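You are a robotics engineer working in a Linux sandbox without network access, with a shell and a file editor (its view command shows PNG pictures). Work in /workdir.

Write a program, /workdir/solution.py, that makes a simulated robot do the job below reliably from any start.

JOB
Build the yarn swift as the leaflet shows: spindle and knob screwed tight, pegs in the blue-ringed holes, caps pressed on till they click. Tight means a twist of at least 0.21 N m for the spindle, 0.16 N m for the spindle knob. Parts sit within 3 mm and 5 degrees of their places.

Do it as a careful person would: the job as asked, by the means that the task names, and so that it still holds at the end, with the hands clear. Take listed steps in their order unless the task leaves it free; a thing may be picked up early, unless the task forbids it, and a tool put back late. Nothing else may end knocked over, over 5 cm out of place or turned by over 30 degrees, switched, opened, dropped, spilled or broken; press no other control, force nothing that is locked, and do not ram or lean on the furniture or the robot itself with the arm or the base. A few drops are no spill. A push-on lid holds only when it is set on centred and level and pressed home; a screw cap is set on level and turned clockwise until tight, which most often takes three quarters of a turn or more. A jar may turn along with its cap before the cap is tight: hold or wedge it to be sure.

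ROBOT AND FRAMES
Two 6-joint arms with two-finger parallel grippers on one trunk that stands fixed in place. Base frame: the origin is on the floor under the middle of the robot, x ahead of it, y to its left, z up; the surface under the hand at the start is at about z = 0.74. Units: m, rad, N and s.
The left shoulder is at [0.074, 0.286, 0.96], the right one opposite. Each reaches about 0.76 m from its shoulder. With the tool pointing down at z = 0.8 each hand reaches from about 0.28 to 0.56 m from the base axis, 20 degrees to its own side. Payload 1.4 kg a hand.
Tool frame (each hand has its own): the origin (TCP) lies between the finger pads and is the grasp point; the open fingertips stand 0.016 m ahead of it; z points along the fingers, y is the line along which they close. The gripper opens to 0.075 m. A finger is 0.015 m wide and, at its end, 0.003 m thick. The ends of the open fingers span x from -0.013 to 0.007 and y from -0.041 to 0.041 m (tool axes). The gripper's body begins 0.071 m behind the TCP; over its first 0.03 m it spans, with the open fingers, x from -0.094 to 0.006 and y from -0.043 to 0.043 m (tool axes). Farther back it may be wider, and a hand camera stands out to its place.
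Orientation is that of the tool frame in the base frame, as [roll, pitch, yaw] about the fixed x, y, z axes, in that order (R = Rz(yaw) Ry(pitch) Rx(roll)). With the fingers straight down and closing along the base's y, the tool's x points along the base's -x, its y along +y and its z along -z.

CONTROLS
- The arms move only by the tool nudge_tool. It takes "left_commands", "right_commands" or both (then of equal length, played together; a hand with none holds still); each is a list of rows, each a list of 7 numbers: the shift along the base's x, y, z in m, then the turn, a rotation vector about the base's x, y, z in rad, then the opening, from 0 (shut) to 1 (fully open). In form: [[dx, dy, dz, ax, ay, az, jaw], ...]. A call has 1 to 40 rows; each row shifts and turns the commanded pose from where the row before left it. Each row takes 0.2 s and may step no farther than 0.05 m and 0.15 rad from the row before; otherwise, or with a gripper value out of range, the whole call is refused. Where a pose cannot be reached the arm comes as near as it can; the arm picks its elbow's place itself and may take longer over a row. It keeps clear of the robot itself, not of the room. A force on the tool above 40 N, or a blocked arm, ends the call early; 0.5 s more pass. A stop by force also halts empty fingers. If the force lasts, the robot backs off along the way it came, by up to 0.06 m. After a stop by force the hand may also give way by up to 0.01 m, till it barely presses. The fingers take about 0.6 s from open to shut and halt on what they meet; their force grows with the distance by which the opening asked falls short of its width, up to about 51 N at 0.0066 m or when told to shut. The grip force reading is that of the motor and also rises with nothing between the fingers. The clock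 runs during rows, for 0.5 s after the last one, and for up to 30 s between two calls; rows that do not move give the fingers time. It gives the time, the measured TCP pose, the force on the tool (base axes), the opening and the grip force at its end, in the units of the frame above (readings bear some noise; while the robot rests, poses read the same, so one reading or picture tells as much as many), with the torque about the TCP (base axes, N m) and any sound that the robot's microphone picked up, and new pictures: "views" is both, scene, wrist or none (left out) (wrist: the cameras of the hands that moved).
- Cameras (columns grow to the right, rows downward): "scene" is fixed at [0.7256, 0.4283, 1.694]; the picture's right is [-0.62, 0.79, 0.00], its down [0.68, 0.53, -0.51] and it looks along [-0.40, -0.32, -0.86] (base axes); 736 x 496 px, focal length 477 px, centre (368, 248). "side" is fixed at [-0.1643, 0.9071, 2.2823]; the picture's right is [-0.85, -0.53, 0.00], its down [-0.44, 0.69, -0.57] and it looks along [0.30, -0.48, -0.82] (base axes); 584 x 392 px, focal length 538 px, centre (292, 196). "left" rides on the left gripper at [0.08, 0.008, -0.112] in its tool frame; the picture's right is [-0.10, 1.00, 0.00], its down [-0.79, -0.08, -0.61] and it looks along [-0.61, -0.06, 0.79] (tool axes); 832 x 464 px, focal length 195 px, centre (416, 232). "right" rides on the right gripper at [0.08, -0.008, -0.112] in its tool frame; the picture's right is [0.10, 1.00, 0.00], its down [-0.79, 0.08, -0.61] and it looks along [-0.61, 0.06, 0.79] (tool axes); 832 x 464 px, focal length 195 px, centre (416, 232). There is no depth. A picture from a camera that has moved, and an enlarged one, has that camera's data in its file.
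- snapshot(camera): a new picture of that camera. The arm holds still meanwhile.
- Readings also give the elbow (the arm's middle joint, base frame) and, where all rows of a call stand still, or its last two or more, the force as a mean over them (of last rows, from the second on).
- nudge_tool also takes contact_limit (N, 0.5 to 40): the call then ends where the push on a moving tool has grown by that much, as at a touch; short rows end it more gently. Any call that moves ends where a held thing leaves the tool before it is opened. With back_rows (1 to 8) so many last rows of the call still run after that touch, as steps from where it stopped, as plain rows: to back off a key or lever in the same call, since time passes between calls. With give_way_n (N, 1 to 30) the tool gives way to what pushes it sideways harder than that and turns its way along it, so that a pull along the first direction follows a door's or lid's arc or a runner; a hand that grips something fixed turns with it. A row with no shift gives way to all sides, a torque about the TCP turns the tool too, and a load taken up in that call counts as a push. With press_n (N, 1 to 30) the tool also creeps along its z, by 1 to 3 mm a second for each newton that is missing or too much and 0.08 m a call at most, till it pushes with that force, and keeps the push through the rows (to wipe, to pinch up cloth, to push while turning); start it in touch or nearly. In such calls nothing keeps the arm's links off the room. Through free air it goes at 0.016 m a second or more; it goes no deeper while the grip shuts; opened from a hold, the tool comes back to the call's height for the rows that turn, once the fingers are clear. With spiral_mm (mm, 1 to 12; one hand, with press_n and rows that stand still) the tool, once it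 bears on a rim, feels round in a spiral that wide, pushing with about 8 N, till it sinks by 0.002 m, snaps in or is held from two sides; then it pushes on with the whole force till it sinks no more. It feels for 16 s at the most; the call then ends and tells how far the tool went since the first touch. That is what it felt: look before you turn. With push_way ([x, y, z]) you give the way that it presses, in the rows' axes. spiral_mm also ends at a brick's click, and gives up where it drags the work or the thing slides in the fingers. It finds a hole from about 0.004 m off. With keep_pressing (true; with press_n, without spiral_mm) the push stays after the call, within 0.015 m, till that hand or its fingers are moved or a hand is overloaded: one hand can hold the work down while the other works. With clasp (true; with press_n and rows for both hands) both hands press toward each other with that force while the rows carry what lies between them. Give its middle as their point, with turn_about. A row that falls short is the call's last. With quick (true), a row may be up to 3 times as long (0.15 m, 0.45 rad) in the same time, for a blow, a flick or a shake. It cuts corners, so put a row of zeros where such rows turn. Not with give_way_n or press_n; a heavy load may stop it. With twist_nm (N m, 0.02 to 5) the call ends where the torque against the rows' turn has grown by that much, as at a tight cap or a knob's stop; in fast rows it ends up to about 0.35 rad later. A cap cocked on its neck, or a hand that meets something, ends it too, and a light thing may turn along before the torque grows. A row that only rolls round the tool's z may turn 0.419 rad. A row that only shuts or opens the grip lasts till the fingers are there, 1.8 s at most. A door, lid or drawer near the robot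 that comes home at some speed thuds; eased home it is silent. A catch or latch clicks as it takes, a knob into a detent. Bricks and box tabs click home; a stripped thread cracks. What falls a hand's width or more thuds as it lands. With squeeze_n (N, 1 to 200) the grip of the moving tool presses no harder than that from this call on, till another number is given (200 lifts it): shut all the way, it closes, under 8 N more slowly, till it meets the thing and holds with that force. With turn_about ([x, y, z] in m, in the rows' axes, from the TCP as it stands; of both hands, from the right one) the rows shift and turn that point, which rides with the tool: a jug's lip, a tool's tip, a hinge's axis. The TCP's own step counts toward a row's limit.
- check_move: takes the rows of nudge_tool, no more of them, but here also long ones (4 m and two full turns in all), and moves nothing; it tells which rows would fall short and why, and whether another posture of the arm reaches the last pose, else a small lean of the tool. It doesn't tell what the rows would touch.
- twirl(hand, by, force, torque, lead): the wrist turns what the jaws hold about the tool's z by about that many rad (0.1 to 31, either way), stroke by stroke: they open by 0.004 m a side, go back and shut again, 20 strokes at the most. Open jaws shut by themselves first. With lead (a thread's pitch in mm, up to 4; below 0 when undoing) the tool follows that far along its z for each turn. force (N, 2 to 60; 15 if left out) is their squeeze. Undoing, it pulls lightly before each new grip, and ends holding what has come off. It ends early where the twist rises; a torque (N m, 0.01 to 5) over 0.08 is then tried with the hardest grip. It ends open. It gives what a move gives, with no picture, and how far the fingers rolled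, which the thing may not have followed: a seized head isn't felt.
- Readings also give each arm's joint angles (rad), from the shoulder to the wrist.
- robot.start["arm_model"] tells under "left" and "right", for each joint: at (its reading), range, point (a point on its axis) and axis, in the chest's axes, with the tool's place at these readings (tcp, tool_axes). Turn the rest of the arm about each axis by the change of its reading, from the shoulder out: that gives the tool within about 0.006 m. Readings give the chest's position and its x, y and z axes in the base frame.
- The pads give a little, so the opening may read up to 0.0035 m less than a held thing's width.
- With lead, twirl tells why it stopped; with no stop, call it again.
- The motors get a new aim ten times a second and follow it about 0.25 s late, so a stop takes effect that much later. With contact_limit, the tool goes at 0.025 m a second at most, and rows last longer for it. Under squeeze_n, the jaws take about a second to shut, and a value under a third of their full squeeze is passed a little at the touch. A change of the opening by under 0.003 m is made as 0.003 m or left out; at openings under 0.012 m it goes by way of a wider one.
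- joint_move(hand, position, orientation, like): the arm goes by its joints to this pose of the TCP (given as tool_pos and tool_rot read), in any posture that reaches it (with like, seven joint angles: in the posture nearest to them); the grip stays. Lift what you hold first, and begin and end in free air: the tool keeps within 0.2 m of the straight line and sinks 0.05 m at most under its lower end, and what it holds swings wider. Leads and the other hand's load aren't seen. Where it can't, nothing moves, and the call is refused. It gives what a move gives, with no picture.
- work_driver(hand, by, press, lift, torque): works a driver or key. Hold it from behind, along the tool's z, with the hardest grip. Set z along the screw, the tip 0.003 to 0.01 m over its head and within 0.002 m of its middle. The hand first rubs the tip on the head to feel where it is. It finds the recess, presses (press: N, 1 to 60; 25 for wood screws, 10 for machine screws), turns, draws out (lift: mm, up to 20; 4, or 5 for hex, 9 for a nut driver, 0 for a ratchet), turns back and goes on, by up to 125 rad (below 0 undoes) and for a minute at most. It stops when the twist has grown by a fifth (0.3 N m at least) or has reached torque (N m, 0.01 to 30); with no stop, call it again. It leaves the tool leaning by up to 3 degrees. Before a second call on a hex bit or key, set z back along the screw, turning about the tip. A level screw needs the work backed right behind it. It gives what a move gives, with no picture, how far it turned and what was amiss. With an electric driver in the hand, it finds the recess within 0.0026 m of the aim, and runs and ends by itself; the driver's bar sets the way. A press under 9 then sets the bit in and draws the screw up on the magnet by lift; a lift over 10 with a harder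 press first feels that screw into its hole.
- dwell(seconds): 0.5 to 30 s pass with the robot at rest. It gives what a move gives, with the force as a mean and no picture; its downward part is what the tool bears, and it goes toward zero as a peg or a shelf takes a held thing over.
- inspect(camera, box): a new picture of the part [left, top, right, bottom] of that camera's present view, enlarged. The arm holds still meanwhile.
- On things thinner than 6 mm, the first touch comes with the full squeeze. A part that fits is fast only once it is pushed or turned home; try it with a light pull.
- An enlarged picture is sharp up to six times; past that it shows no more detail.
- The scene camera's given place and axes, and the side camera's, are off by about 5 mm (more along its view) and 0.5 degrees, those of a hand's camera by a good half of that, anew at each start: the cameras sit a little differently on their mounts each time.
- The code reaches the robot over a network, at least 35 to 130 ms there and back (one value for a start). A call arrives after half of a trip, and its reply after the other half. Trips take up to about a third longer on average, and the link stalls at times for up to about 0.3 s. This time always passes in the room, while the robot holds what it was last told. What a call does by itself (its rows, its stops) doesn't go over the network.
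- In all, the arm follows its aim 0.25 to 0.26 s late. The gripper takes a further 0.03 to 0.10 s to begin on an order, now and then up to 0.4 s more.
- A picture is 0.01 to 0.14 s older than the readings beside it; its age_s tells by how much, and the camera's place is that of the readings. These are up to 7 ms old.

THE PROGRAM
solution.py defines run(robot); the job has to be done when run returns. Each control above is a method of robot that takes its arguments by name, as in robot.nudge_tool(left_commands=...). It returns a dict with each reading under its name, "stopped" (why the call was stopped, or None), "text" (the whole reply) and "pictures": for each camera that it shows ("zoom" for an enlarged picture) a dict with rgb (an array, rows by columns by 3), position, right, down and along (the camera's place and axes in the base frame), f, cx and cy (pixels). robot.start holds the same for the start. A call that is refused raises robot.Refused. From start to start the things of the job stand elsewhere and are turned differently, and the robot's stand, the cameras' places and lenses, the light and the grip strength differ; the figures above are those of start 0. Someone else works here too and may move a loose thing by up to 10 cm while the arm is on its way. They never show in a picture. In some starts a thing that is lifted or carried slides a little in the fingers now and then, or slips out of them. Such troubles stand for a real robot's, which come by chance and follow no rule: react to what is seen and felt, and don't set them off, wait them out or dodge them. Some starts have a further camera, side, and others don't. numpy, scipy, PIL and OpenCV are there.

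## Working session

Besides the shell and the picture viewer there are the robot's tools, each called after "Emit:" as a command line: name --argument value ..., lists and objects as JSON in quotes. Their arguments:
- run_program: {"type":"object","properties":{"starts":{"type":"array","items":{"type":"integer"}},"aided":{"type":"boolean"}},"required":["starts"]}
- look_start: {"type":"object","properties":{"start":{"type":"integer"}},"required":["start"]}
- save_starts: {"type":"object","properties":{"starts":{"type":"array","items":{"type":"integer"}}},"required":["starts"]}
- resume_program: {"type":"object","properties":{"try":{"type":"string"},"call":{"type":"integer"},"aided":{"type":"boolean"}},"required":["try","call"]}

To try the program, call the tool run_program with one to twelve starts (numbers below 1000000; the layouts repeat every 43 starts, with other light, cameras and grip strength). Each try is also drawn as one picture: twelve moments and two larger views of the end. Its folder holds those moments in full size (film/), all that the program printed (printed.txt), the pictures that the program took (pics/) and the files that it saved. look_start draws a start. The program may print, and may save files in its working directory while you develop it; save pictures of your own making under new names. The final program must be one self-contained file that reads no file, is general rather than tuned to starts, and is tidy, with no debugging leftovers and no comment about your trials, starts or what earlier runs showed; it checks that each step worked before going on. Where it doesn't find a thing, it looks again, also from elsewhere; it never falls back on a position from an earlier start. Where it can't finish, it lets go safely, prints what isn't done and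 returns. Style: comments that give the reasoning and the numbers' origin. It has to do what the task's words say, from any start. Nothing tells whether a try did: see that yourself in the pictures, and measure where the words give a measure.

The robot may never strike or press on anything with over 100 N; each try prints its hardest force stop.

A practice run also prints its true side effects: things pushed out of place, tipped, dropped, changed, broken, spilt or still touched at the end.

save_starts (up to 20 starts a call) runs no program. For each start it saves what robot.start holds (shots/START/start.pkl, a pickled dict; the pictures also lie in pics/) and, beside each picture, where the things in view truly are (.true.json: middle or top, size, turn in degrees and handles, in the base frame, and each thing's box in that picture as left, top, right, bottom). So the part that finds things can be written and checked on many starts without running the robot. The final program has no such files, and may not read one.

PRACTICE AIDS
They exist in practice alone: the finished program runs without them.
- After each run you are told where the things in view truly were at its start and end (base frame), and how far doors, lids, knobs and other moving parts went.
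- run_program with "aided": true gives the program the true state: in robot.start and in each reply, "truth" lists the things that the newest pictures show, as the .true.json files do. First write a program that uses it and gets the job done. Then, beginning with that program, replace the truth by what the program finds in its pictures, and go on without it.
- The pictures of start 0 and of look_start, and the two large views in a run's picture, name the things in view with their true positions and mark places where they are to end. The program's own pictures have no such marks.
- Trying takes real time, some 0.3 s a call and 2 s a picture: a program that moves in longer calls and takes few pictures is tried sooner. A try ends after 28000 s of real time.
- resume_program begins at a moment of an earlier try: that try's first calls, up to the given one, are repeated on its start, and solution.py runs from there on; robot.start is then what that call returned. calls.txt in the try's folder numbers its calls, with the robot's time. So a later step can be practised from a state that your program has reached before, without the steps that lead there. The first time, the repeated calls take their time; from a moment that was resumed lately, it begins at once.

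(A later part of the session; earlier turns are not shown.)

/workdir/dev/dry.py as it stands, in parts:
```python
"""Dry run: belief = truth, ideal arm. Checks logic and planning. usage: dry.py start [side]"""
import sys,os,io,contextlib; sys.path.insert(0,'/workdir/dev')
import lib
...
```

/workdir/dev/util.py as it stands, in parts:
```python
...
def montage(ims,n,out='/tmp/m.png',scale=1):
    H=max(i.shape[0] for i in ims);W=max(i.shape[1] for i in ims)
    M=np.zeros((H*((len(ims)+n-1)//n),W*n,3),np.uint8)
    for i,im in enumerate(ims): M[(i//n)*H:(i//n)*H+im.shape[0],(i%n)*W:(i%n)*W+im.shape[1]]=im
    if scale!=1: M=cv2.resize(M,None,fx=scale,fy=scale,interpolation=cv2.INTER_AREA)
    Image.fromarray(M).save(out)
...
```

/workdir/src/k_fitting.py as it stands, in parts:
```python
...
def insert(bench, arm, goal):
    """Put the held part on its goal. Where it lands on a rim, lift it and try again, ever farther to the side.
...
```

Emit:
run_program --starts '[6,7,15,1,8]'

```text
start 6: the program ran to its end; ended at 973 s after 564 calls; force stops 0; side effects: none; picture: runs/026_start6/film.png
truly, at the start (base frame, m): pale swift foot middle [0.415, 0.04, 0.759], turned -90.0 degrees; dark swift foot middle [0.42, 0.375, 0.768], turned 0.0 degrees; nylon bush middle [0.246, -0.267, 0.754], turned -72.0 degrees; pale swift arm middle [0.452, 0.504, 0.757], turned 4.0 degrees; dark swift arm middle [0.42, 0.303, 0.766], turned 0.0 degrees; skein peg middle [0.49, -0.22, 0.808], turned -90.0 degrees; skein peg middle [0.49, -0.27, 0.808], turned -90.0 degrees; skein peg middle [0.49, -0.32, 0.808], turned -90.0 degrees; skein peg middle [0.49, -0.37, 0.808], turned -90.0 degrees; spindle middle [0.295, -0.386, 0.76], turned 19.0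 degrees; spindle knob middle [0.373, -0.426, 0.751], turned 64.0 degrees; peg cap middle [0.42, -0.225, 0.758], turned -90.0 degrees; peg cap middle [0.42, -0.29, 0.758], turned -90.0 degrees; peg cap middle [0.521, -0.419, 0.75], turned -116.0 degrees; peg cap middle [0.342, -0.288, 0.758], turned -88.0 degrees; bar rest middle [0.42, 0.375, 0.748], turned -90.0 degrees
truly, at the end (base frame, m): pale swift foot middle [0.341, -0.003, 0.759], turned 3.0 degrees; dark swift foot middle [0.341, -0.003, 0.752], turned -86.0 degrees; nylon bush middle [0.341, -0.003, 0.788], turned 7.0 degrees; pale swift arm middle [0.341, -0.003, 0.804], turned -132.0 degrees; dark swift arm middle [0.341, -0.003, 0.804], turned -42.0 degrees; skein peg middle [0.49, -0.22, 0.808], turned -90.0 degrees; skein peg middle [0.49, -0.27, 0.808], turned -90.0 degrees; skein peg middle [0.491, -0.32, 0.808], turned -90.0 degrees; skein peg middle [0.49, -0.369, 0.808], turned -75.0 degrees; spindle middle [0.341, -0.003, 0.795], turned -119.0 degrees; spindle knob middle [0.341, -0.003, 0.831], turned 48.0 degrees; peg cap middle [0.42, -0.225, 0.758], turned -90.0 degrees; peg cap middle [0.42, -0.29, 0.758], turned -90.0 degrees; peg cap middle [0.521, -0.419, 0.75], turned -116.0 degrees; peg cap middle [0.342, -0.288, 0.758], turned -87.0 degrees; bar rest middle [0.42, 0.375, 0.748], turned -90.0 degrees
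0 call 391 t 606 cpu 121
plan dark arm 3.8 stops 0 [('l', 24, 15, 0.5), ('l', 24, 15, 0.3)]
examine dark arm 0.88 (-1.1 -0.5 0.9 | -0.5 -0.0 0.1) tilt 0
[63] examine dark arm 0.89 (-0.5 0.7 0.7 | 1.1 -0.1 0.0) tilt 2
[64] at grip (1.0 0.3 0.4 | -0.2 -0.3 0.0) width 35.6
[65] dark arm 0.94/298 in hand (-0.6 0.0 0.3 | 0.3 -0.2 0.2) plan dark arm 0.3 stops 0 [('l', 0, 15, 0.3)]
== hover404 call 404 t 622 cpu 123
[66] dark arm 0.94/289 in hand (-0.7 -0.1 -0.2 | 0.1 -0.2 0.2) miss (-0.3 1.1 9.6 | 0.2 1.0 -0.2)
[67] dark arm 0.93/281 in hand (-0.6 0.0 -0.1 | 0.0 -0.2 0.3) miss (1.2 2.0 1.5 | 0.2 -0.0 0.2)
[68] dark arm 0.93/282 in hand (-0.6 0.1 0.0 | -0.0 -0.2 0.3) miss (-0.0 0.4 -0.5 | 0.2 0.4 0.1)
34:(-1.1 1.6 32.3) 31:(-1.3 1.3 28.8) 28:(-1.1 1.0 26.8) 20:(-2.6 2.6 16.4) 12:(-1.5 1.4 9.5) 4:(-0.9 1.5 -0.1) 0:(-0.8 1.0 -0.4) [69] dark arm 0.90/275 in hand (-0.6 0.3 -0.4 | -0.1 -0.2 0.2) LEFT -0.0
[70]  SEATED? dark arm (0.2 -0.3 -0.3 | 0.2 0.3 0.2)
== step6_0 call 426 t 637 cpu 126
plan knob 4.7 stops 0 [('r', 18, 0, 0.6), ('r', 18, 1, 1.1)]
examine knob 0.83 (-0.2 1.2 -0.3 | -0.1 -0.1 0.0) tilt 0
[71] examine knob 0.84 (0.1 -0.0 -0.0 | 0.0 0.0 0.1) tilt 0
[72] at grip (-0.5 0.4 -0.7 | -0.0 -0.2 0.2) width 34.1
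[73] knob 0.91/148 in hand (0.7 0.4 2.4 | 1.2 0.1 0.0) plan knob 1.1 stops 0 [('r', 0, 0, 1.1)]
== hover440 call 440 t 661 cpu 130
[74] knob 0.84/142 pale foot 0.61/115 in hand (0.8 -0.3 -0.2 | 1.3 0.1 0.1) miss (2.1 -0.6 12.7 | -1.1 -0.5 -0.0)
[75] knob 0.89/146 pale foot 0.63/112 in hand (0.7 0.3 -0.2 | -1.6 -0.2 -0.1) miss (-0.2 -1.7 -0.2 | 1.0 0.8 -0.0)
13:(0.0 0.3 12.5) 10:(-0.7 -0.2 9.8) 7:(0.0 0.8 7.0) 6:(-0.7 0.0 3.7) [76] knob 0.89/144 in hand (0.6 0.0 -0.3 | 0.1 -0.1 -0.0) LEFT -2.6
[77] pale foot 0.68/81 stroke 0 h 3.3 hand (-0.4 -1.1 -0.3) yaw -177 twist 0.08
[78] knob 0.41/228 [79] knob 0.43/228 stroke 1 h 6.3 hand (-0.6 0.5 -3.2) yaw -177 twist 0.06
[80] knob 0.53/228 [81] knob 0.52/228 stroke 2 h 6.5 hand (0.5 -0.2 -0.6) yaw -177 twist 0.06
[82] knob 0.45/228 [83] knob 0.46/228 stroke 3 h 6.2 hand (0.0 -1.1 -0.4) yaw -177 twist 0.06
[84] knob 0.39/228 [85] knob 0.39/228 stroke 4 h 6.0 hand (-1.9 -0.7 -0.5) yaw -177 twist 0.07
[86] knob 0.38/227 [87] knob 0.37/227 stroke 5 h 5.7 hand (0.9 -0.7 0.7) yaw -177 twist 0.04
[88] knob 0.34/227 [89] knob 0.34/227 LOST knob
== lost504 call 504 t 783 cpu 145
seek knob
knob 0.55



CRASH Trouble("the knob wasn't found") seek:1506 < build:1990 < go:2064 < guarded:2058
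== crash call 564 t 973 cpu 184

start 7: the program ran to its end; ended at 1165 s after 771 calls; force stops 0; side effects: sw knob is still touched; picture: runs/026_start7/film.png
truly, at the start (base frame, m): pale swift foot middle [0.485, 0.032, 0.759], turned 178.0 degrees; dark swift foot middle [0.47, 0.375, 0.768], turned 0.0 degrees; nylon bush middle [0.291, -0.243, 0.754], turned 155.0 degrees; pale swift arm middle [0.47, 0.447, 0.766], turned 0.0 degrees; dark swift arm middle [0.47, 0.303, 0.766], turned 0.0 degrees; skein peg middle [0.54, -0.22, 0.808], turned -90.0 degrees; skein peg middle [0.54, -0.27, 0.808], turned -90.0 degrees; skein peg middle [0.54, -0.32, 0.808], turned -90.0 degrees; skein peg middle [0.54, -0.37, 0.808], turned -90.0 degrees; spindle middle [0.42, -0.313, 0.76], turned -5.0 degrees; spindle knob middle [0.349, -0.416, 0.758], turned 4.0 degrees; peg cap middle [0.47, -0.225, 0.758], turned -90.0 degrees; peg cap middle [0.49, -0.29, 0.758], turned 176.0 degrees; peg cap middle [0.582, -0.355, 0.754], turned 8.0 degrees; peg cap middle [0.405, -0.265, 0.758], turned -90.0 degrees; bar rest middle [0.47, 0.375, 0.748], turned -90.0 degrees
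truly, at the end (base frame, m): pale swift foot middle [0.386, -0.005, 0.759], turned 101.0 degrees; dark swift foot middle [0.386, -0.005, 0.752], turned 12.0 degrees; nylon bush middle [0.386, -0.005, 0.788], turned 139.0 degrees; pale swift arm middle [0.386, -0.005, 0.804], turned -34.0 degrees; dark swift arm middle [0.386, -0.005, 0.804], turned 56.0 degrees; skein peg middle [0.54, -0.22, 0.808], turned -90.0 degrees; skein peg middle [0.54, -0.27, 0.808], turned -90.0 degrees; skein peg middle [0.54, -0.32, 0.808], turned -90.0 degrees; skein peg middle [0.54, -0.37, 0.808], turned -90.0 degrees; spindle middle [0.386, -0.005, 0.795], turned -26.0 degrees; spindle knob middle [0.388, -0.01, 0.846], turned 138.0 degrees; peg cap middle [0.47, -0.225, 0.758], turned -90.0 degrees; peg cap middle [0.49, -0.29, 0.758], turned 176.0 degrees; peg cap middle [0.582, -0.355, 0.754], turned 8.0 degrees; peg cap middle [0.405, -0.265, 0.758], turned -90.0 degrees; peg rack middle [0.43, -0.295, 0.752], turned -90.0 degrees
 examine knob 0.78 (1.0 -0.1 1.1 | 0.5 -1.8 -1.4) tilt 51
[149] at grip (-1.3 2.5 -2.3 | -0.1 0.4 0.1) width 33.9
[150] knob 0.83/141 in hand (0.9 0.4 0.1 | -0.7 -0.1 -0.0) plan knob 1.1 stops 20 [('r', 0, 1, 1.1)]
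== hover705 call 705 t 1066 cpu 203
[151] knob 0.77/128 in hand (0.5 0.0 1.7 | -0.9 -0.1 -0.1) miss (-2.8 0.8 14.3 | 1.3 0.8 0.0)
[152] knob 0.57/141 pale foot 0.66/72 [153] knob 0.62/145 pale foot 0.65/72 in hand (-0.3 14.1 2.3 | -60.9 -4.5 -3.6) miss (-6.4 8.2 6.2 | 50.5 34.2 1.2)
== step6_7 call 710 t 1068 cpu 206
[154] knob 0.78/141 in hand (0.7 0.8 -0.4 | -2.5 -0.1 -0.2) plan knob 8.0 stops 20 [('r', 0, 45, 3.5), ('r', 18, 0, 0.4), ('r', 18, 1, 1.1)]
[155] knob 0.84/147 in hand (1.0 0.5 0.2 | -2.2 -0.0 -0.2) set down (-0.2 -0.7 2.9 | -0.3 -0.1 0.1)
plan knob 4.5 stops 20 [('r', 18, 0, 0.4), ('r', 18, 1, 1.1)]
examine knob 0.21 (5.2 18.3 9.2 | 45.8 26.0 -10.1) tilt 53
[156] LOST knob
== lost724 call 724 t 1095 cpu 211
seek knob
knob 0.75
== step6_8 call 728 t 1098 cpu 214
plan knob 4.6 stops 0 [('r', 18, 0, 0.5), ('r', 18, 1, 1.1)]
examine knob 0.85 (1.3 0.4 -0.3 | 0.1 -0.0 0.1) tilt 0
[157] examine knob 0.81 (-0.1 -0.1 -0.1 | 0.0 0.0 0.1) tilt 0
[158] at grip (0.4 -0.0 0.5 | 0.1 -0.1 0.1) width 34.7
[159] knob 0.87/166 in hand (0.7 -0.3 2.2 | 2.1 0.2 0.1) plan knob 1.1 stops 0 [('r', 0, 3, 1.1)]
== hover740 call 740 t 1118 cpu 218
[160] knob 0.70/164 [161] knob 0.84/177 in hand (-0.2 5.3 3.4 | -28.4 -2.0 -1.7) miss (-6.0 7.1 15.2 | 25.3 12.8 0.5)
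== step6_9 call 742 t 1118 cpu 220
[162] knob 0.80/182 in hand (0.4 0.5 -0.1 | -1.4 -0.1 -0.1) plan knob 5.3 stops 20 [('r', 0, 28, 0.7), ('r', 18, 0, 0.4), ('r', 18, 1, 1.1)]
[163] knob 0.89/184 in hand (0.4 0.4 -0.2 | -1.1 -0.1 -0.1) set down (-0.7 0.1 0.6 | -0.1 0.2 0.1)
plan knob 4.5 stops 20 [('r', 18, 0, 0.4), ('r', 18, 1, 1.1)]
examine knob 0.75 (4.2 8.2 -1.1 | 0.0 0.0 0.2) tilt 0
[164] examine knob 0.84 (0.1 -0.1 -0.2 | 0.0 0.0 0.1) tilt 0
[165] at grip (-0.3 1.0 -1.2 | 0.2 0.2 0.1) width 33.9
[166] knob 0.90/143 in hand (0.7 0.3 3.1 | -0.0 -0.0 -0.0) plan knob 1.1 stops 20 [('r', 0, 1, 1.1)]
== hover765 call 765 t 1159 cpu 226
[167] knob 0.66/143 [168] knob 0.66/146 in hand (0.5 0.2 1.5 | -2.3 -0.2 -0.2) miss (-4.0 3.2 9.5 | 1.9 1.7 0.1)
[169] knob 0.59/144 [170] knob 0.66/131 in hand (-0.0 5.8 0.0 | -27.7 -2.1 -1.7) miss (-0.9 2.1 4.9 | 23.7 14.6 0.5)
== step6_10 call 771 t 1164 cpu 231
CRASH Trouble('ten tries failed') build:1976 < go:2064 < guarded:2058
== crash call 771 t 1164 cpu 231

start 15: the program ran to its end; ended at 660 s after 444 calls; force stops 0; side effects: none; picture: runs/026_start15/film.png
truly, at the start (base frame, m): pale swift foot middle [0.365, 0.14, 0.759], turned -90.0 degrees; dark swift foot middle [0.37, 0.475, 0.768], turned 0.0 degrees; nylon bush middle [0.256, -0.178, 0.754], turned -94.0 degrees; pale swift arm middle [0.37, 0.547, 0.766], turned 0.0 degrees; dark swift arm middle [0.37, 0.403, 0.766], turned 0.0 degrees; skein peg middle [0.44, -0.12, 0.808], turned -90.0 degrees; skein peg middle [0.44, -0.17, 0.808], turned -90.0 degrees; skein peg middle [0.44, -0.22, 0.808], turned -90.0 degrees; skein peg middle [0.44, -0.27, 0.808], turned -90.0 degrees; spindle middle [0.333, -0.325, 0.752], turned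 38.0 degrees; spindle knob middle [0.219, -0.343, 0.751], turned 156.0 degrees; peg cap middle [0.37, -0.125, 0.758], turned -90.0 degrees; peg cap middle [0.335, -0.178, 0.758], turned 152.0 degrees; peg cap middle [0.401, -0.294, 0.758], turned 1.0 degrees; peg cap middle [0.184, -0.221, 0.756], turned 178.0 degrees; peg rack middle [0.33, -0.195, 0.752], turned -90.0 degrees
truly, at the end (base frame, m): pale swift foot middle [0.353, 0.074, 0.759], turned 1.0 degrees; dark swift foot middle [0.354, 0.074, 0.752], turned -89.0 degrees; nylon bush middle [0.353, 0.074, 0.788], turned -64.0 degrees; pale swift arm middle [0.354, 0.075, 0.804], turned 46.0 degrees; dark swift arm middle [0.354, 0.075, 0.804], turned -44.0 degrees; skein peg middle [0.44, -0.12, 0.808], turned -90.0 degrees; skein peg middle [0.434, -0.164, 0.81], turned -93.0 degrees; skein peg middle [0.44, -0.22, 0.808], turned -91.0 degrees; skein peg middle [0.44, -0.27, 0.808], turned -90.0 degrees; spindle middle [0.353, 0.074, 0.795], turned 46.0 degrees; spindle knob middle [0.219, -0.343, 0.751], turned 156.0 degrees; peg cap middle [0.37, -0.125, 0.758], turned -90.0 degrees; peg cap middle [0.335, -0.178, 0.758], turned 152.0 degrees; peg cap middle [0.401, -0.294, 0.758], turned 1.0 degrees; peg cap middle [0.184, -0.221, 0.756], turned 178.0 degrees; bar rest middle [0.37, 0.475, 0.748], turned -90.0 degrees
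.0 0.6 9.2) 4:(-0.6 0.6 1.0) 0:(-0.5 0.6 0.3) [58] pale arm 0.76/152 in hand (-0.1 -0.0 0.3 | -0.1 0.1 0.0) LEFT 0.2
[59]  SEATED? pale arm (-0.0 -0.2 1.1 | -0.2 -0.0 -0.1)
== step5_0 call 409 t 616 cpu 114
plan dark arm 3.7 stops 0 [('l', 3, 2, 0.3), ('l', 3, 1, 0.4)]
examine dark arm 0.83 (0.1 -0.5 0.6 | -2.0 -0.5 -0.0) tilt 0
[60] examine dark arm 0.81 (-0.3 -0.0 -0.2 | 0.0 0.1 0.0) tilt 0
[61] at grip (0.2 -0.4 -0.1 | 0.1 0.1 0.1) width 35.8
[62] dark arm 0.82/176 in hand (-0.1 0.5 0.7 | 0.1 -0.0 0.1) plan dark arm 0.5 stops 0 [('l', 0, 1, 0.5)]
== hover422 call 422 t 632 cpu 116
[63] dark arm 0.81/161 in hand (-0.1 -0.0 -0.0 | 0.5 -0.1 0.1) miss (1.0 -2.9 12.6 | -0.3 0.2 -0.6)
[64] dark arm 0.79/163 in hand (-0.1 0.0 -0.0 | 0.1 -0.1 0.2) miss (0.6 -0.3 -0.1 | 0.2 -0.3 0.0)
34:(0.1 -0.3 32.4) 31:(0.3 0.1 28.9) 28:(0.4 -0.6 26.6) 20:(-0.4 0.0 14.6) 12:(0.6 -0.6 8.3) 4:(-0.1 -0.1 -1.0) 0:(-0.0 -0.2 -1.1) [65] dark arm 0.78/160 in hand (-0.1 0.5 -1.7 | 0.2 -0.1 0.1) LEFT 0.9
[66]  SEATED? dark arm (-0.3 0.5 1.4 | 0.9 0.4 0.1)
== step6_0 call 442 t 647 cpu 119
Starting the step anew: no grip brings the knob to its place
== trouble442 call 442 t 647 cpu 125
== step6_1 call 444 t 660 cpu 125
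Starting the step anew: no grip brings the knob to its place
== trouble444 call 444 t 660 cpu 132
== step6_2 call 444 t 660 cpu 132
Starting the step anew: no grip brings the knob to its place
== trouble444 call 444 t 660 cpu 141
== step6_3 call 444 t 660 cpu 141
Starting the step anew: no grip brings the knob to its place
== trouble444 call 444 t 660 cpu 150
== step6_4 call 444 t 660 cpu 150
Starting the step anew: no grip brings the knob to its place
== trouble444 call 444 t 660 cpu 160
== step6_5 call 444 t 660 cpu 160
Starting the step anew: no grip brings the knob to its place
== trouble444 call 444 t 660 cpu 164
== step6_6 call 444 t 660 cpu 164
Starting the step anew: no grip brings the knob to its place
== trouble444 call 444 t 660 cpu 172
== step6_7 call 444 t 660 cpu 172
Starting the step anew: no grip brings the knob to its place
== trouble444 call 444 t 660 cpu 179
== step6_8 call 444 t 660 cpu 179
Starting the step anew: no grip brings the knob to its place
== trouble444 call 444 t 660 cpu 188
== step6_9 call 444 t 660 cpu 188
Starting the step anew: no grip brings the knob to its place
== trouble444 call 444 t 660 cpu 195
== step6_10 call 444 t 660 cpu 195
CRASH Trouble('ten tries failed') build:1976 < go:2064 < guarded:2058
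== crash call 444 t 660 cpu 195

start 1: the program ran to its end; ended at 790 s after 527 calls; force stops 0; side effects: none; picture: runs/026_start1/film.png
truly, at the start (base frame, m): pale swift foot middle [0.515, 0.04, 0.759], turned -90.0 degrees; dark swift foot middle [0.52, 0.375, 0.768], turned 0.0 degrees; nylon bush middle [0.372, -0.186, 0.752], turned 0.0 degrees; pale swift arm middle [0.52, 0.447, 0.766], turned 0.0 degrees; dark swift arm middle [0.52, 0.303, 0.766], turned 0.0 degrees; skein peg middle [0.59, -0.22, 0.808], turned -90.0 degrees; skein peg middle [0.59, -0.27, 0.808], turned -90.0 degrees; skein peg middle [0.59, -0.32, 0.808], turned -90.0 degrees; skein peg middle [0.59, -0.37, 0.808], turned -90.0 degrees; spindle middle [0.444, -0.422, 0.752], turned 100.0 degrees; spindle knob middle [0.375, -0.443, 0.751], turned -171.0 degrees; peg cap middle [0.465, -0.278, 0.758], turned 30.0 degrees; peg cap middle [0.538, -0.284, 0.758], turned -61.0 degrees; peg cap middle [0.543, -0.406, 0.755], turned 133.0 degrees; peg cap middle [0.397, -0.271, 0.758], turned -2.0 degrees; peg rack middle [0.48, -0.295, 0.752], turned -90.0 degrees
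truly, at the end (base frame, m): pale swift foot middle [0.409, 0.005, 0.759], turned 51.0 degrees; dark swift foot middle [0.409, 0.005, 0.752], turned -38.0 degrees; pale swift arm middle [0.408, 0.006, 0.804], turned -83.0 degrees; dark swift arm middle [0.408, 0.006, 0.804], turned 7.0 degrees; skein peg middle [0.59, -0.22, 0.808], turned -90.0 degrees; skein peg middle [0.59, -0.27, 0.808], turned -90.0 degrees; skein peg middle [0.59, -0.319, 0.808], turned -75.0 degrees; skein peg middle [0.59, -0.37, 0.808], turned -90.0 degrees; spindle middle [0.409, 0.005, 0.795], turned 42.0 degrees; spindle knob middle [0.397, 0.007, 0.83], turned -105.0 degrees; peg cap middle [0.465, -0.278, 0.758], turned 30.0 degrees; peg cap middle [0.538, -0.284, 0.758], turned -61.0 degrees; peg cap middle [0.543, -0.406, 0.755], turned 133.0 degrees; peg cap middle [0.397, -0.271, 0.758], turned -2.0 degrees; bar rest middle [0.52, 0.375, 0.748], turned -90.0 degrees
0 None stops so far: 1
width 34.2
   ! nudge_tool 501 None stops so far: 1
[78] knob 0.90/146 in hand (0.1 -0.6 2.4 | 0.4 0.0 0.0) plan knob 1.7 stops 0 [('r', 0, 1, 1.7)]
   ! nudge_tool 504 None stops so far: 1
== hover504 call 504 t 758 cpu 134
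[79] knob 0.78/136 in hand (0.0 0.0 0.5 | -0.6 -0.1 -0.1) miss (0.2 -0.6 12.2 | 0.5 0.3 0.0)
   ! nudge_tool 507 None stops so far: 1
[80] knob 0.79/146 in hand (0.2 0.1 0.1 | -0.6 -0.1 -0.0) miss (3.2 -0.5 2.8 | 0.4 -0.9 0.0)
   ! nudge_tool 510 None stops so far: 1
[81] knob 0.82/146 in hand (0.1 0.1 0.0 | -0.8 -0.1 -0.1) miss (0.2 -0.0 1.6 | 0.3 -0.8 0.0)
   ! nudge_tool 513 None stops so far: 1
   ! nudge_tool 514 None stops so far: 1
   ! nudge_tool 515 None stops so far: 1
13:(-0.8 -1.1 8.2)    ! nudge_tool 516 None stops so far: 1
10:(-0.3 0.0 9.1)    ! nudge_tool 517 None stops so far: 1
7:(0.5 0.4 7.5)    ! nudge_tool 518 None stops so far: 1
6:(0.6 0.4 7.5) [82] knob 0.83/149 in hand (0.1 0.2 0.5 | -1.3 -0.1 -0.1) LEFT 1.1
   ! nudge_tool 521 None stops so far: 1
[83] knob 0.04/226 [84] knob 0.03/226 LOST knob
== lost523 call 523 t 771 cpu 140
seek knob
knob 1.00
== step6_1 call 526 t 771 cpu 143
Starting the step anew: no grip brings the knob to its place
== trouble526 call 526 t 771 cpu 150
   ! nudge_tool 527 None stops so far: 1
== step6_2 call 527 t 790 cpu 151
Starting the step anew: no grip brings the knob to its place
== trouble527 call 527 t 790 cpu 158
== step6_3 call 527 t 790 cpu 158
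Starting the step anew: no grip brings the knob to its place
== trouble527 call 527 t 790 cpu 165
== step6_4 call 527 t 790 cpu 165
Starting the step anew: no grip brings the knob to its place
== trouble527 call 527 t 790 cpu 171
== step6_5 call 527 t 790 cpu 171
Starting the step anew: no grip brings the knob to its place
== trouble527 call 527 t 790 cpu 178
== step6_6 call 527 t 790 cpu 178
Starting the step anew: no grip brings the knob to its place
== trouble527 call 527 t 790 cpu 185
== step6_7 call 527 t 790 cpu 185
Starting the step anew: no grip brings the knob to its place
== trouble527 call 527 t 790 cpu 192
== step6_8 call 527 t 790 cpu 192
Starting the step anew: no grip brings the knob to its place
== trouble527 call 527 t 790 cpu 199
== step6_9 call 527 t 790 cpu 199
Starting the step anew: no grip brings the knob to its place
== trouble527 call 527 t 790 cpu 205
== step6_10 call 527 t 790 cpu 205
CRASH Trouble('ten tries failed') build:1976 < go:2064 < guarded:2058
== crash call 527 t 790 cpu 205

start 8: the program ran to its end; ended at 1264 s after 911 calls; force stops 0; side effects: none; picture: runs/026_start8/film.png
truly, at the start (base frame, m): pale swift foot middle [0.351, 0.142, 0.759], turned 8.0 degrees; dark swift foot middle [0.37, 0.475, 0.768], turned 0.0 degrees; nylon bush middle [0.211, -0.177, 0.754], turned 162.0 degrees; pale swift arm middle [0.425, 0.621, 0.759], turned -154.0 degrees; dark swift arm middle [0.37, 0.403, 0.766], turned 0.0 degrees; skein peg middle [0.44, -0.12, 0.808], turned -90.0 degrees; skein peg middle [0.44, -0.17, 0.808], turned -90.0 degrees; skein peg middle [0.44, -0.22, 0.808], turned -90.0 degrees; skein peg middle [0.44, -0.27, 0.808], turned -90.0 degrees; spindle middle [0.339, -0.277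, 0.759], turned -48.0 degrees; spindle knob middle [0.221, -0.304, 0.755], turned 31.0 degrees; peg cap middle [0.37, -0.125, 0.758], turned -90.0 degrees; peg cap middle [0.481, -0.19, 0.754], turned 80.0 degrees; peg cap middle [0.362, -0.334, 0.75], turned -48.0 degrees; peg cap middle [0.324, -0.179, 0.758], turned 163.0 degrees; bar rest middle [0.37, 0.475, 0.748], turned -90.0 degrees
truly, at the end (base frame, m): pale swift foot middle [0.355, 0.067, 0.759], turned 7.0 degrees; dark swift foot middle [0.355, 0.067, 0.752], turned -82.0 degrees; pale swift arm middle [0.355, 0.067, 0.804], turned 52.0 degrees; dark swift arm middle [0.355, 0.067, 0.804], turned -38.0 degrees; skein peg middle [0.448, 0.185, 0.858], turned -53.0 degrees; skein peg middle [0.439, -0.17, 0.808], turned -90.0 degrees; skein peg middle [0.237, 0.16, 0.858], turned -23.0 degrees; skein peg middle [0.473, -0.025, 0.858], turned -85.0 degrees; spindle knob middle [0.355, 0.067, 0.826], turned 12.0 degrees; peg cap middle [0.37, -0.125, 0.758], turned -90.0 degrees; peg cap middle [0.481, -0.19, 0.754], turned 80.0 degrees; peg cap middle [0.359, -0.333, 0.75], turned -48.0 degrees; peg cap middle [0.324, -0.179, 0.758], turned 163.0 degrees; bar rest middle [0.37, 0.475, 0.748], turned -90.0 degrees; peg rack middle [0.329, -0.195, 0.752], turned -90.0 degrees
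all 863 t 1205 cpu 181
plan peg 3.9 stops 0 [('r', 17, 15, 0.3), ('r', 17, 15, 0.6)]
examine peg 0.88 (3.6 0.6 -1.5 | 0.2 -0.7 -0.1) tilt 1
[138] examine peg 0.90 (-1.0 -0.2 -1.9 | -0.3 1.4 -0.0) tilt 1
[139] at grip (-0.0 -0.8 -0.7 | -0.0 0.3 -0.2) width 14.5
[140] peg 0.90/115 in hand (1.0 0.5 -3.7 | -0.1 0.0 0.1) plan peg 0.7 stops 0 [('r', 0, 15, 0.7)]
== hover876 call 876 t 1222 cpu 183
[141] peg 0.90/109 in hand (0.7 -0.6 2.3 | -0.3 0.0 0.0) miss (-2.2 -1.4 12.3 | 0.1 0.5 0.0)
[142] peg 0.84/116 in hand (0.8 -0.0 0.5 | 0.0 0.0 0.1) miss (0.8 -0.3 -2.4 | -0.1 -0.3 0.0)
15:(-0.4 0.0 14.0) 12:(-0.8 -1.0 9.3) 9:(-0.5 -0.5 7.1) 1:(0.1 0.3 3.0) 0:(0.4 0.5 1.7) [143] peg 0.85/113 in hand (0.8 -0.1 -0.1 | 0.1 0.1 0.1) LEFT 11.9
[144] peg 0.85/117 in hand (0.8 0.2 0.4 | -0.2 0.1 0.1) miss (-0.2 -0.5 -1.3 | -0.3 0.1 -0.0)
15:(0.8 -0.2 13.7) 12:(-0.5 0.2 9.7) 9:(-0.7 -1.0 3.6) 1:(-1.6 -2.0 -6.8) 0:(-1.6 -2.8 -3.5) [145] peg 0.87/113 in hand (0.6 1.6 0.2 | -1.6 -0.1 -0.1) LEFT 0.1
[146]  SEATED? peg (0.8 2.4 -4.4 | 0.7 -0.1 -0.0)
== step9_1 call 905 t 1242 cpu 187
plan peg 3.6 stops 0 [('l', 54, 1, 0.3), ('l', 54, 0, 0.3)]
examine peg 0.65 (-0.4 -3.7 -54.9 | -0.8 0.2 -0.1) tilt 0
[147] Starting the step anew: no grip brings the peg to its place
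== trouble909 call 909 t 1253 cpu 194
== step9_2 call 911 t 1264 cpu 194
Starting the step anew: no grip brings the peg to its place
== trouble911 call 911 t 1264 cpu 200
== step9_3 call 911 t 1264 cpu 200
Starting the step anew: no grip brings the peg to its place
== trouble911 call 911 t 1264 cpu 206
== step9_4 call 911 t 1264 cpu 206
Starting the step anew: no grip brings the peg to its place
== trouble911 call 911 t 1264 cpu 212
== step9_5 call 911 t 1264 cpu 212
Starting the step anew: no grip brings the peg to its place
== trouble911 call 911 t 1264 cpu 218
== step9_6 call 911 t 1264 cpu 218
Starting the step anew: no grip brings the peg to its place
== trouble911 call 911 t 1264 cpu 223
== step9_7 call 911 t 1264 cpu 223
Starting the step anew: no grip brings the peg to its place
== trouble911 call 911 t 1264 cpu 229
== step9_8 call 911 t 1264 cpu 229
Starting the step anew: no grip brings the peg to its place
== trouble911 call 911 t 1264 cpu 235
== step9_9 call 911 t 1264 cpu 235
Starting the step anew: no grip brings the peg to its place
== trouble911 call 911 t 1264 cpu 241
== step9_10 call 911 t 1264 cpu 241
CRASH Trouble('ten tries failed') build:1976 < go:2064 < guarded:2058
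== crash call 911 t 1264 cpu 241
```

```bash
cd /workdir; cat > /tmp/z.py <<'E'
import sys; sys.path.insert(0,'/workdir/dev')
from util import *
# usage: z.py scale cols run:n,n,n[w] ...
ims=[]
for a in sys.argv[3:]:
    d,ns=a.split(':'); d=d.replace('_','_start')
    for n in ns.split(','):
        im=np.array(Image.open(glob.glob(f'/workdir/runs/{d}/s{int(n.rstrip("w")):03d}_*.jpg')[0])); im=im[:,:832] if n.endswith('w') else im[:,-832:]
        im=im.copy(); cv2.putText(im,f'{d[-2:]}:{n}',(5,30),0,1,(255,255,0),2); ims.append(im)
montage(ims,int(sys.argv[2]),scale=float(sys.argv[1]))
E
python /tmp/z.py 0.66 3 026_6:73,75,76,77,79,89 026_7:159,161,166,167,170,162
```

```text
(no output)
```

View /tmp/m.png

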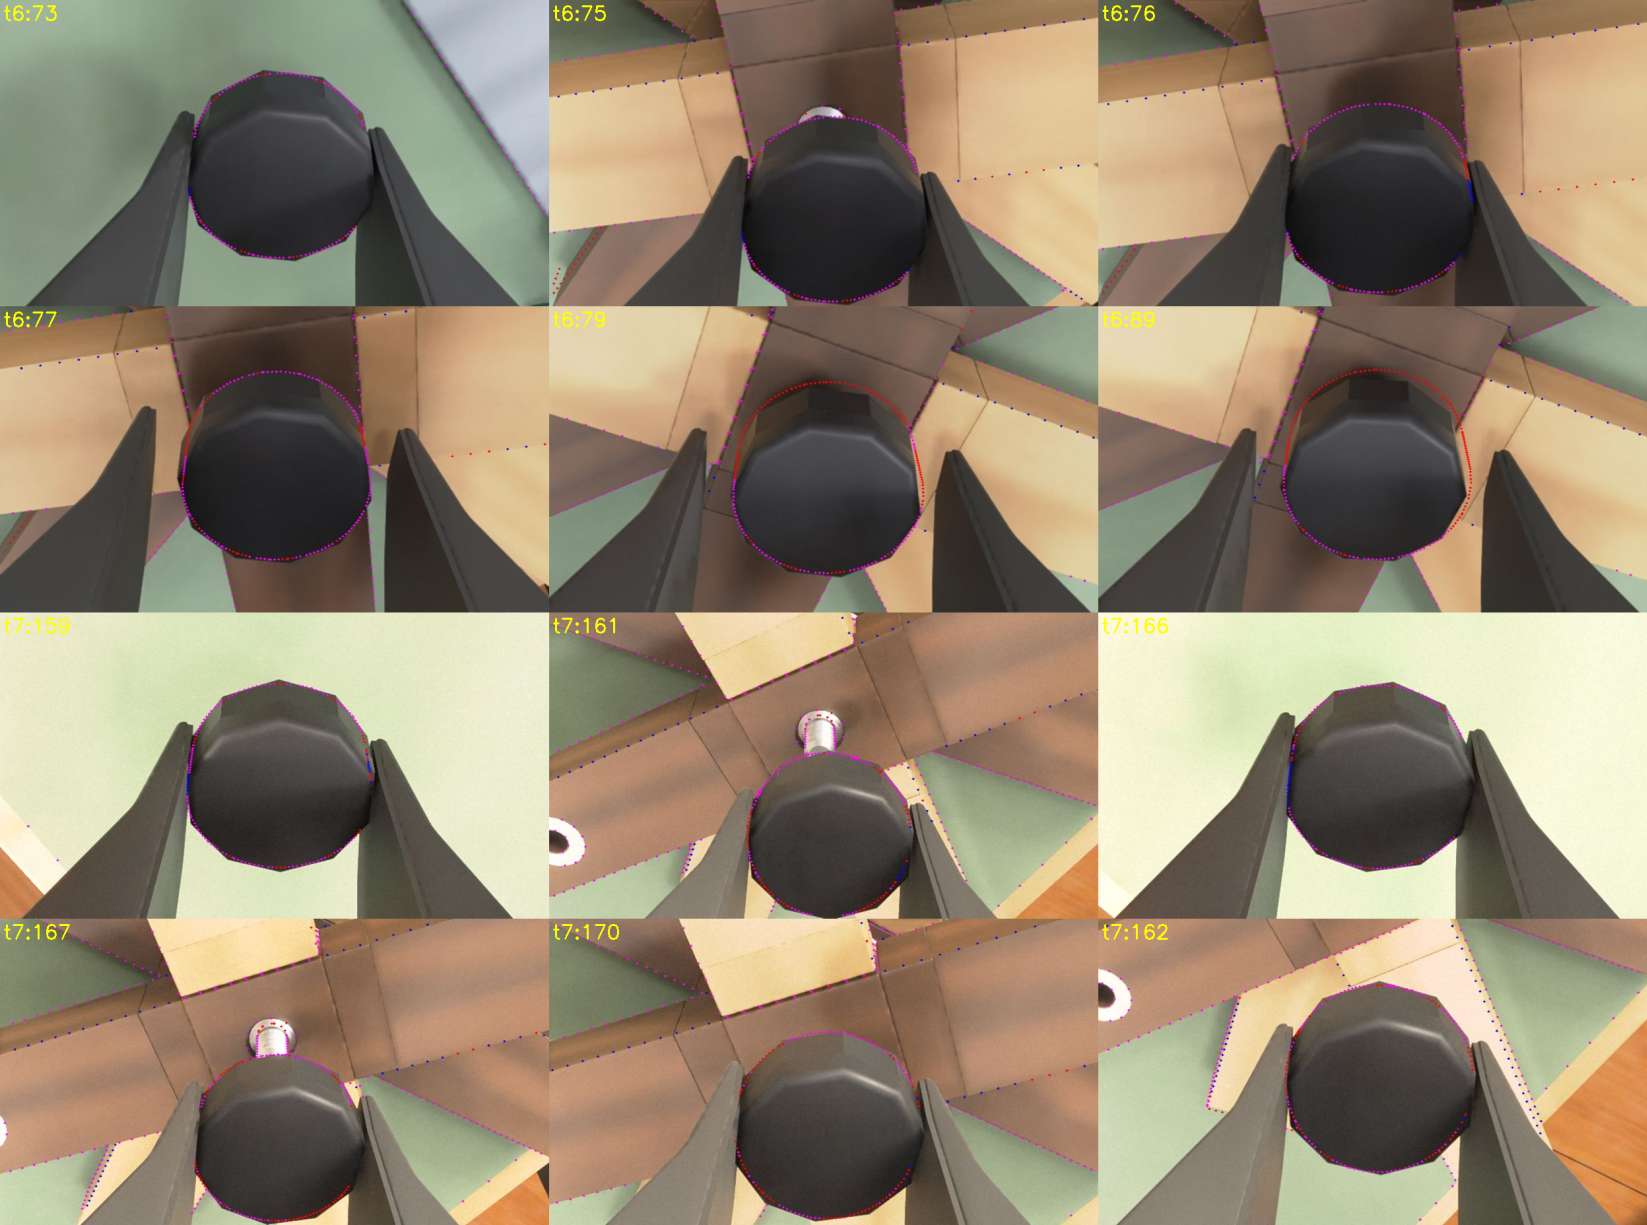

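```bash
cd /workdir; wc -l src/*.py dev/*.py
```

```text
   102 src/a_geometry.py
   154 src/b_shapes.py
   273 src/c_vision.py
    45 src/d_kinematics.py
   170 src/e_arm.py
   202 src/f_search.py
   150 src/g_bench.py
    99 src/h_survey.py
   261 src/i_plan.py
   164 src/j_hands.py
   255 src/k_fitting.py
   119 src/l_job.py
    66 dev/dbg.py
    69 dev/dry.py
    43 dev/lib.py
     9 dev/main.py
    30 dev/mock.py
    15 dev/replay.py
    34 dev/util.py
  2260 total
```

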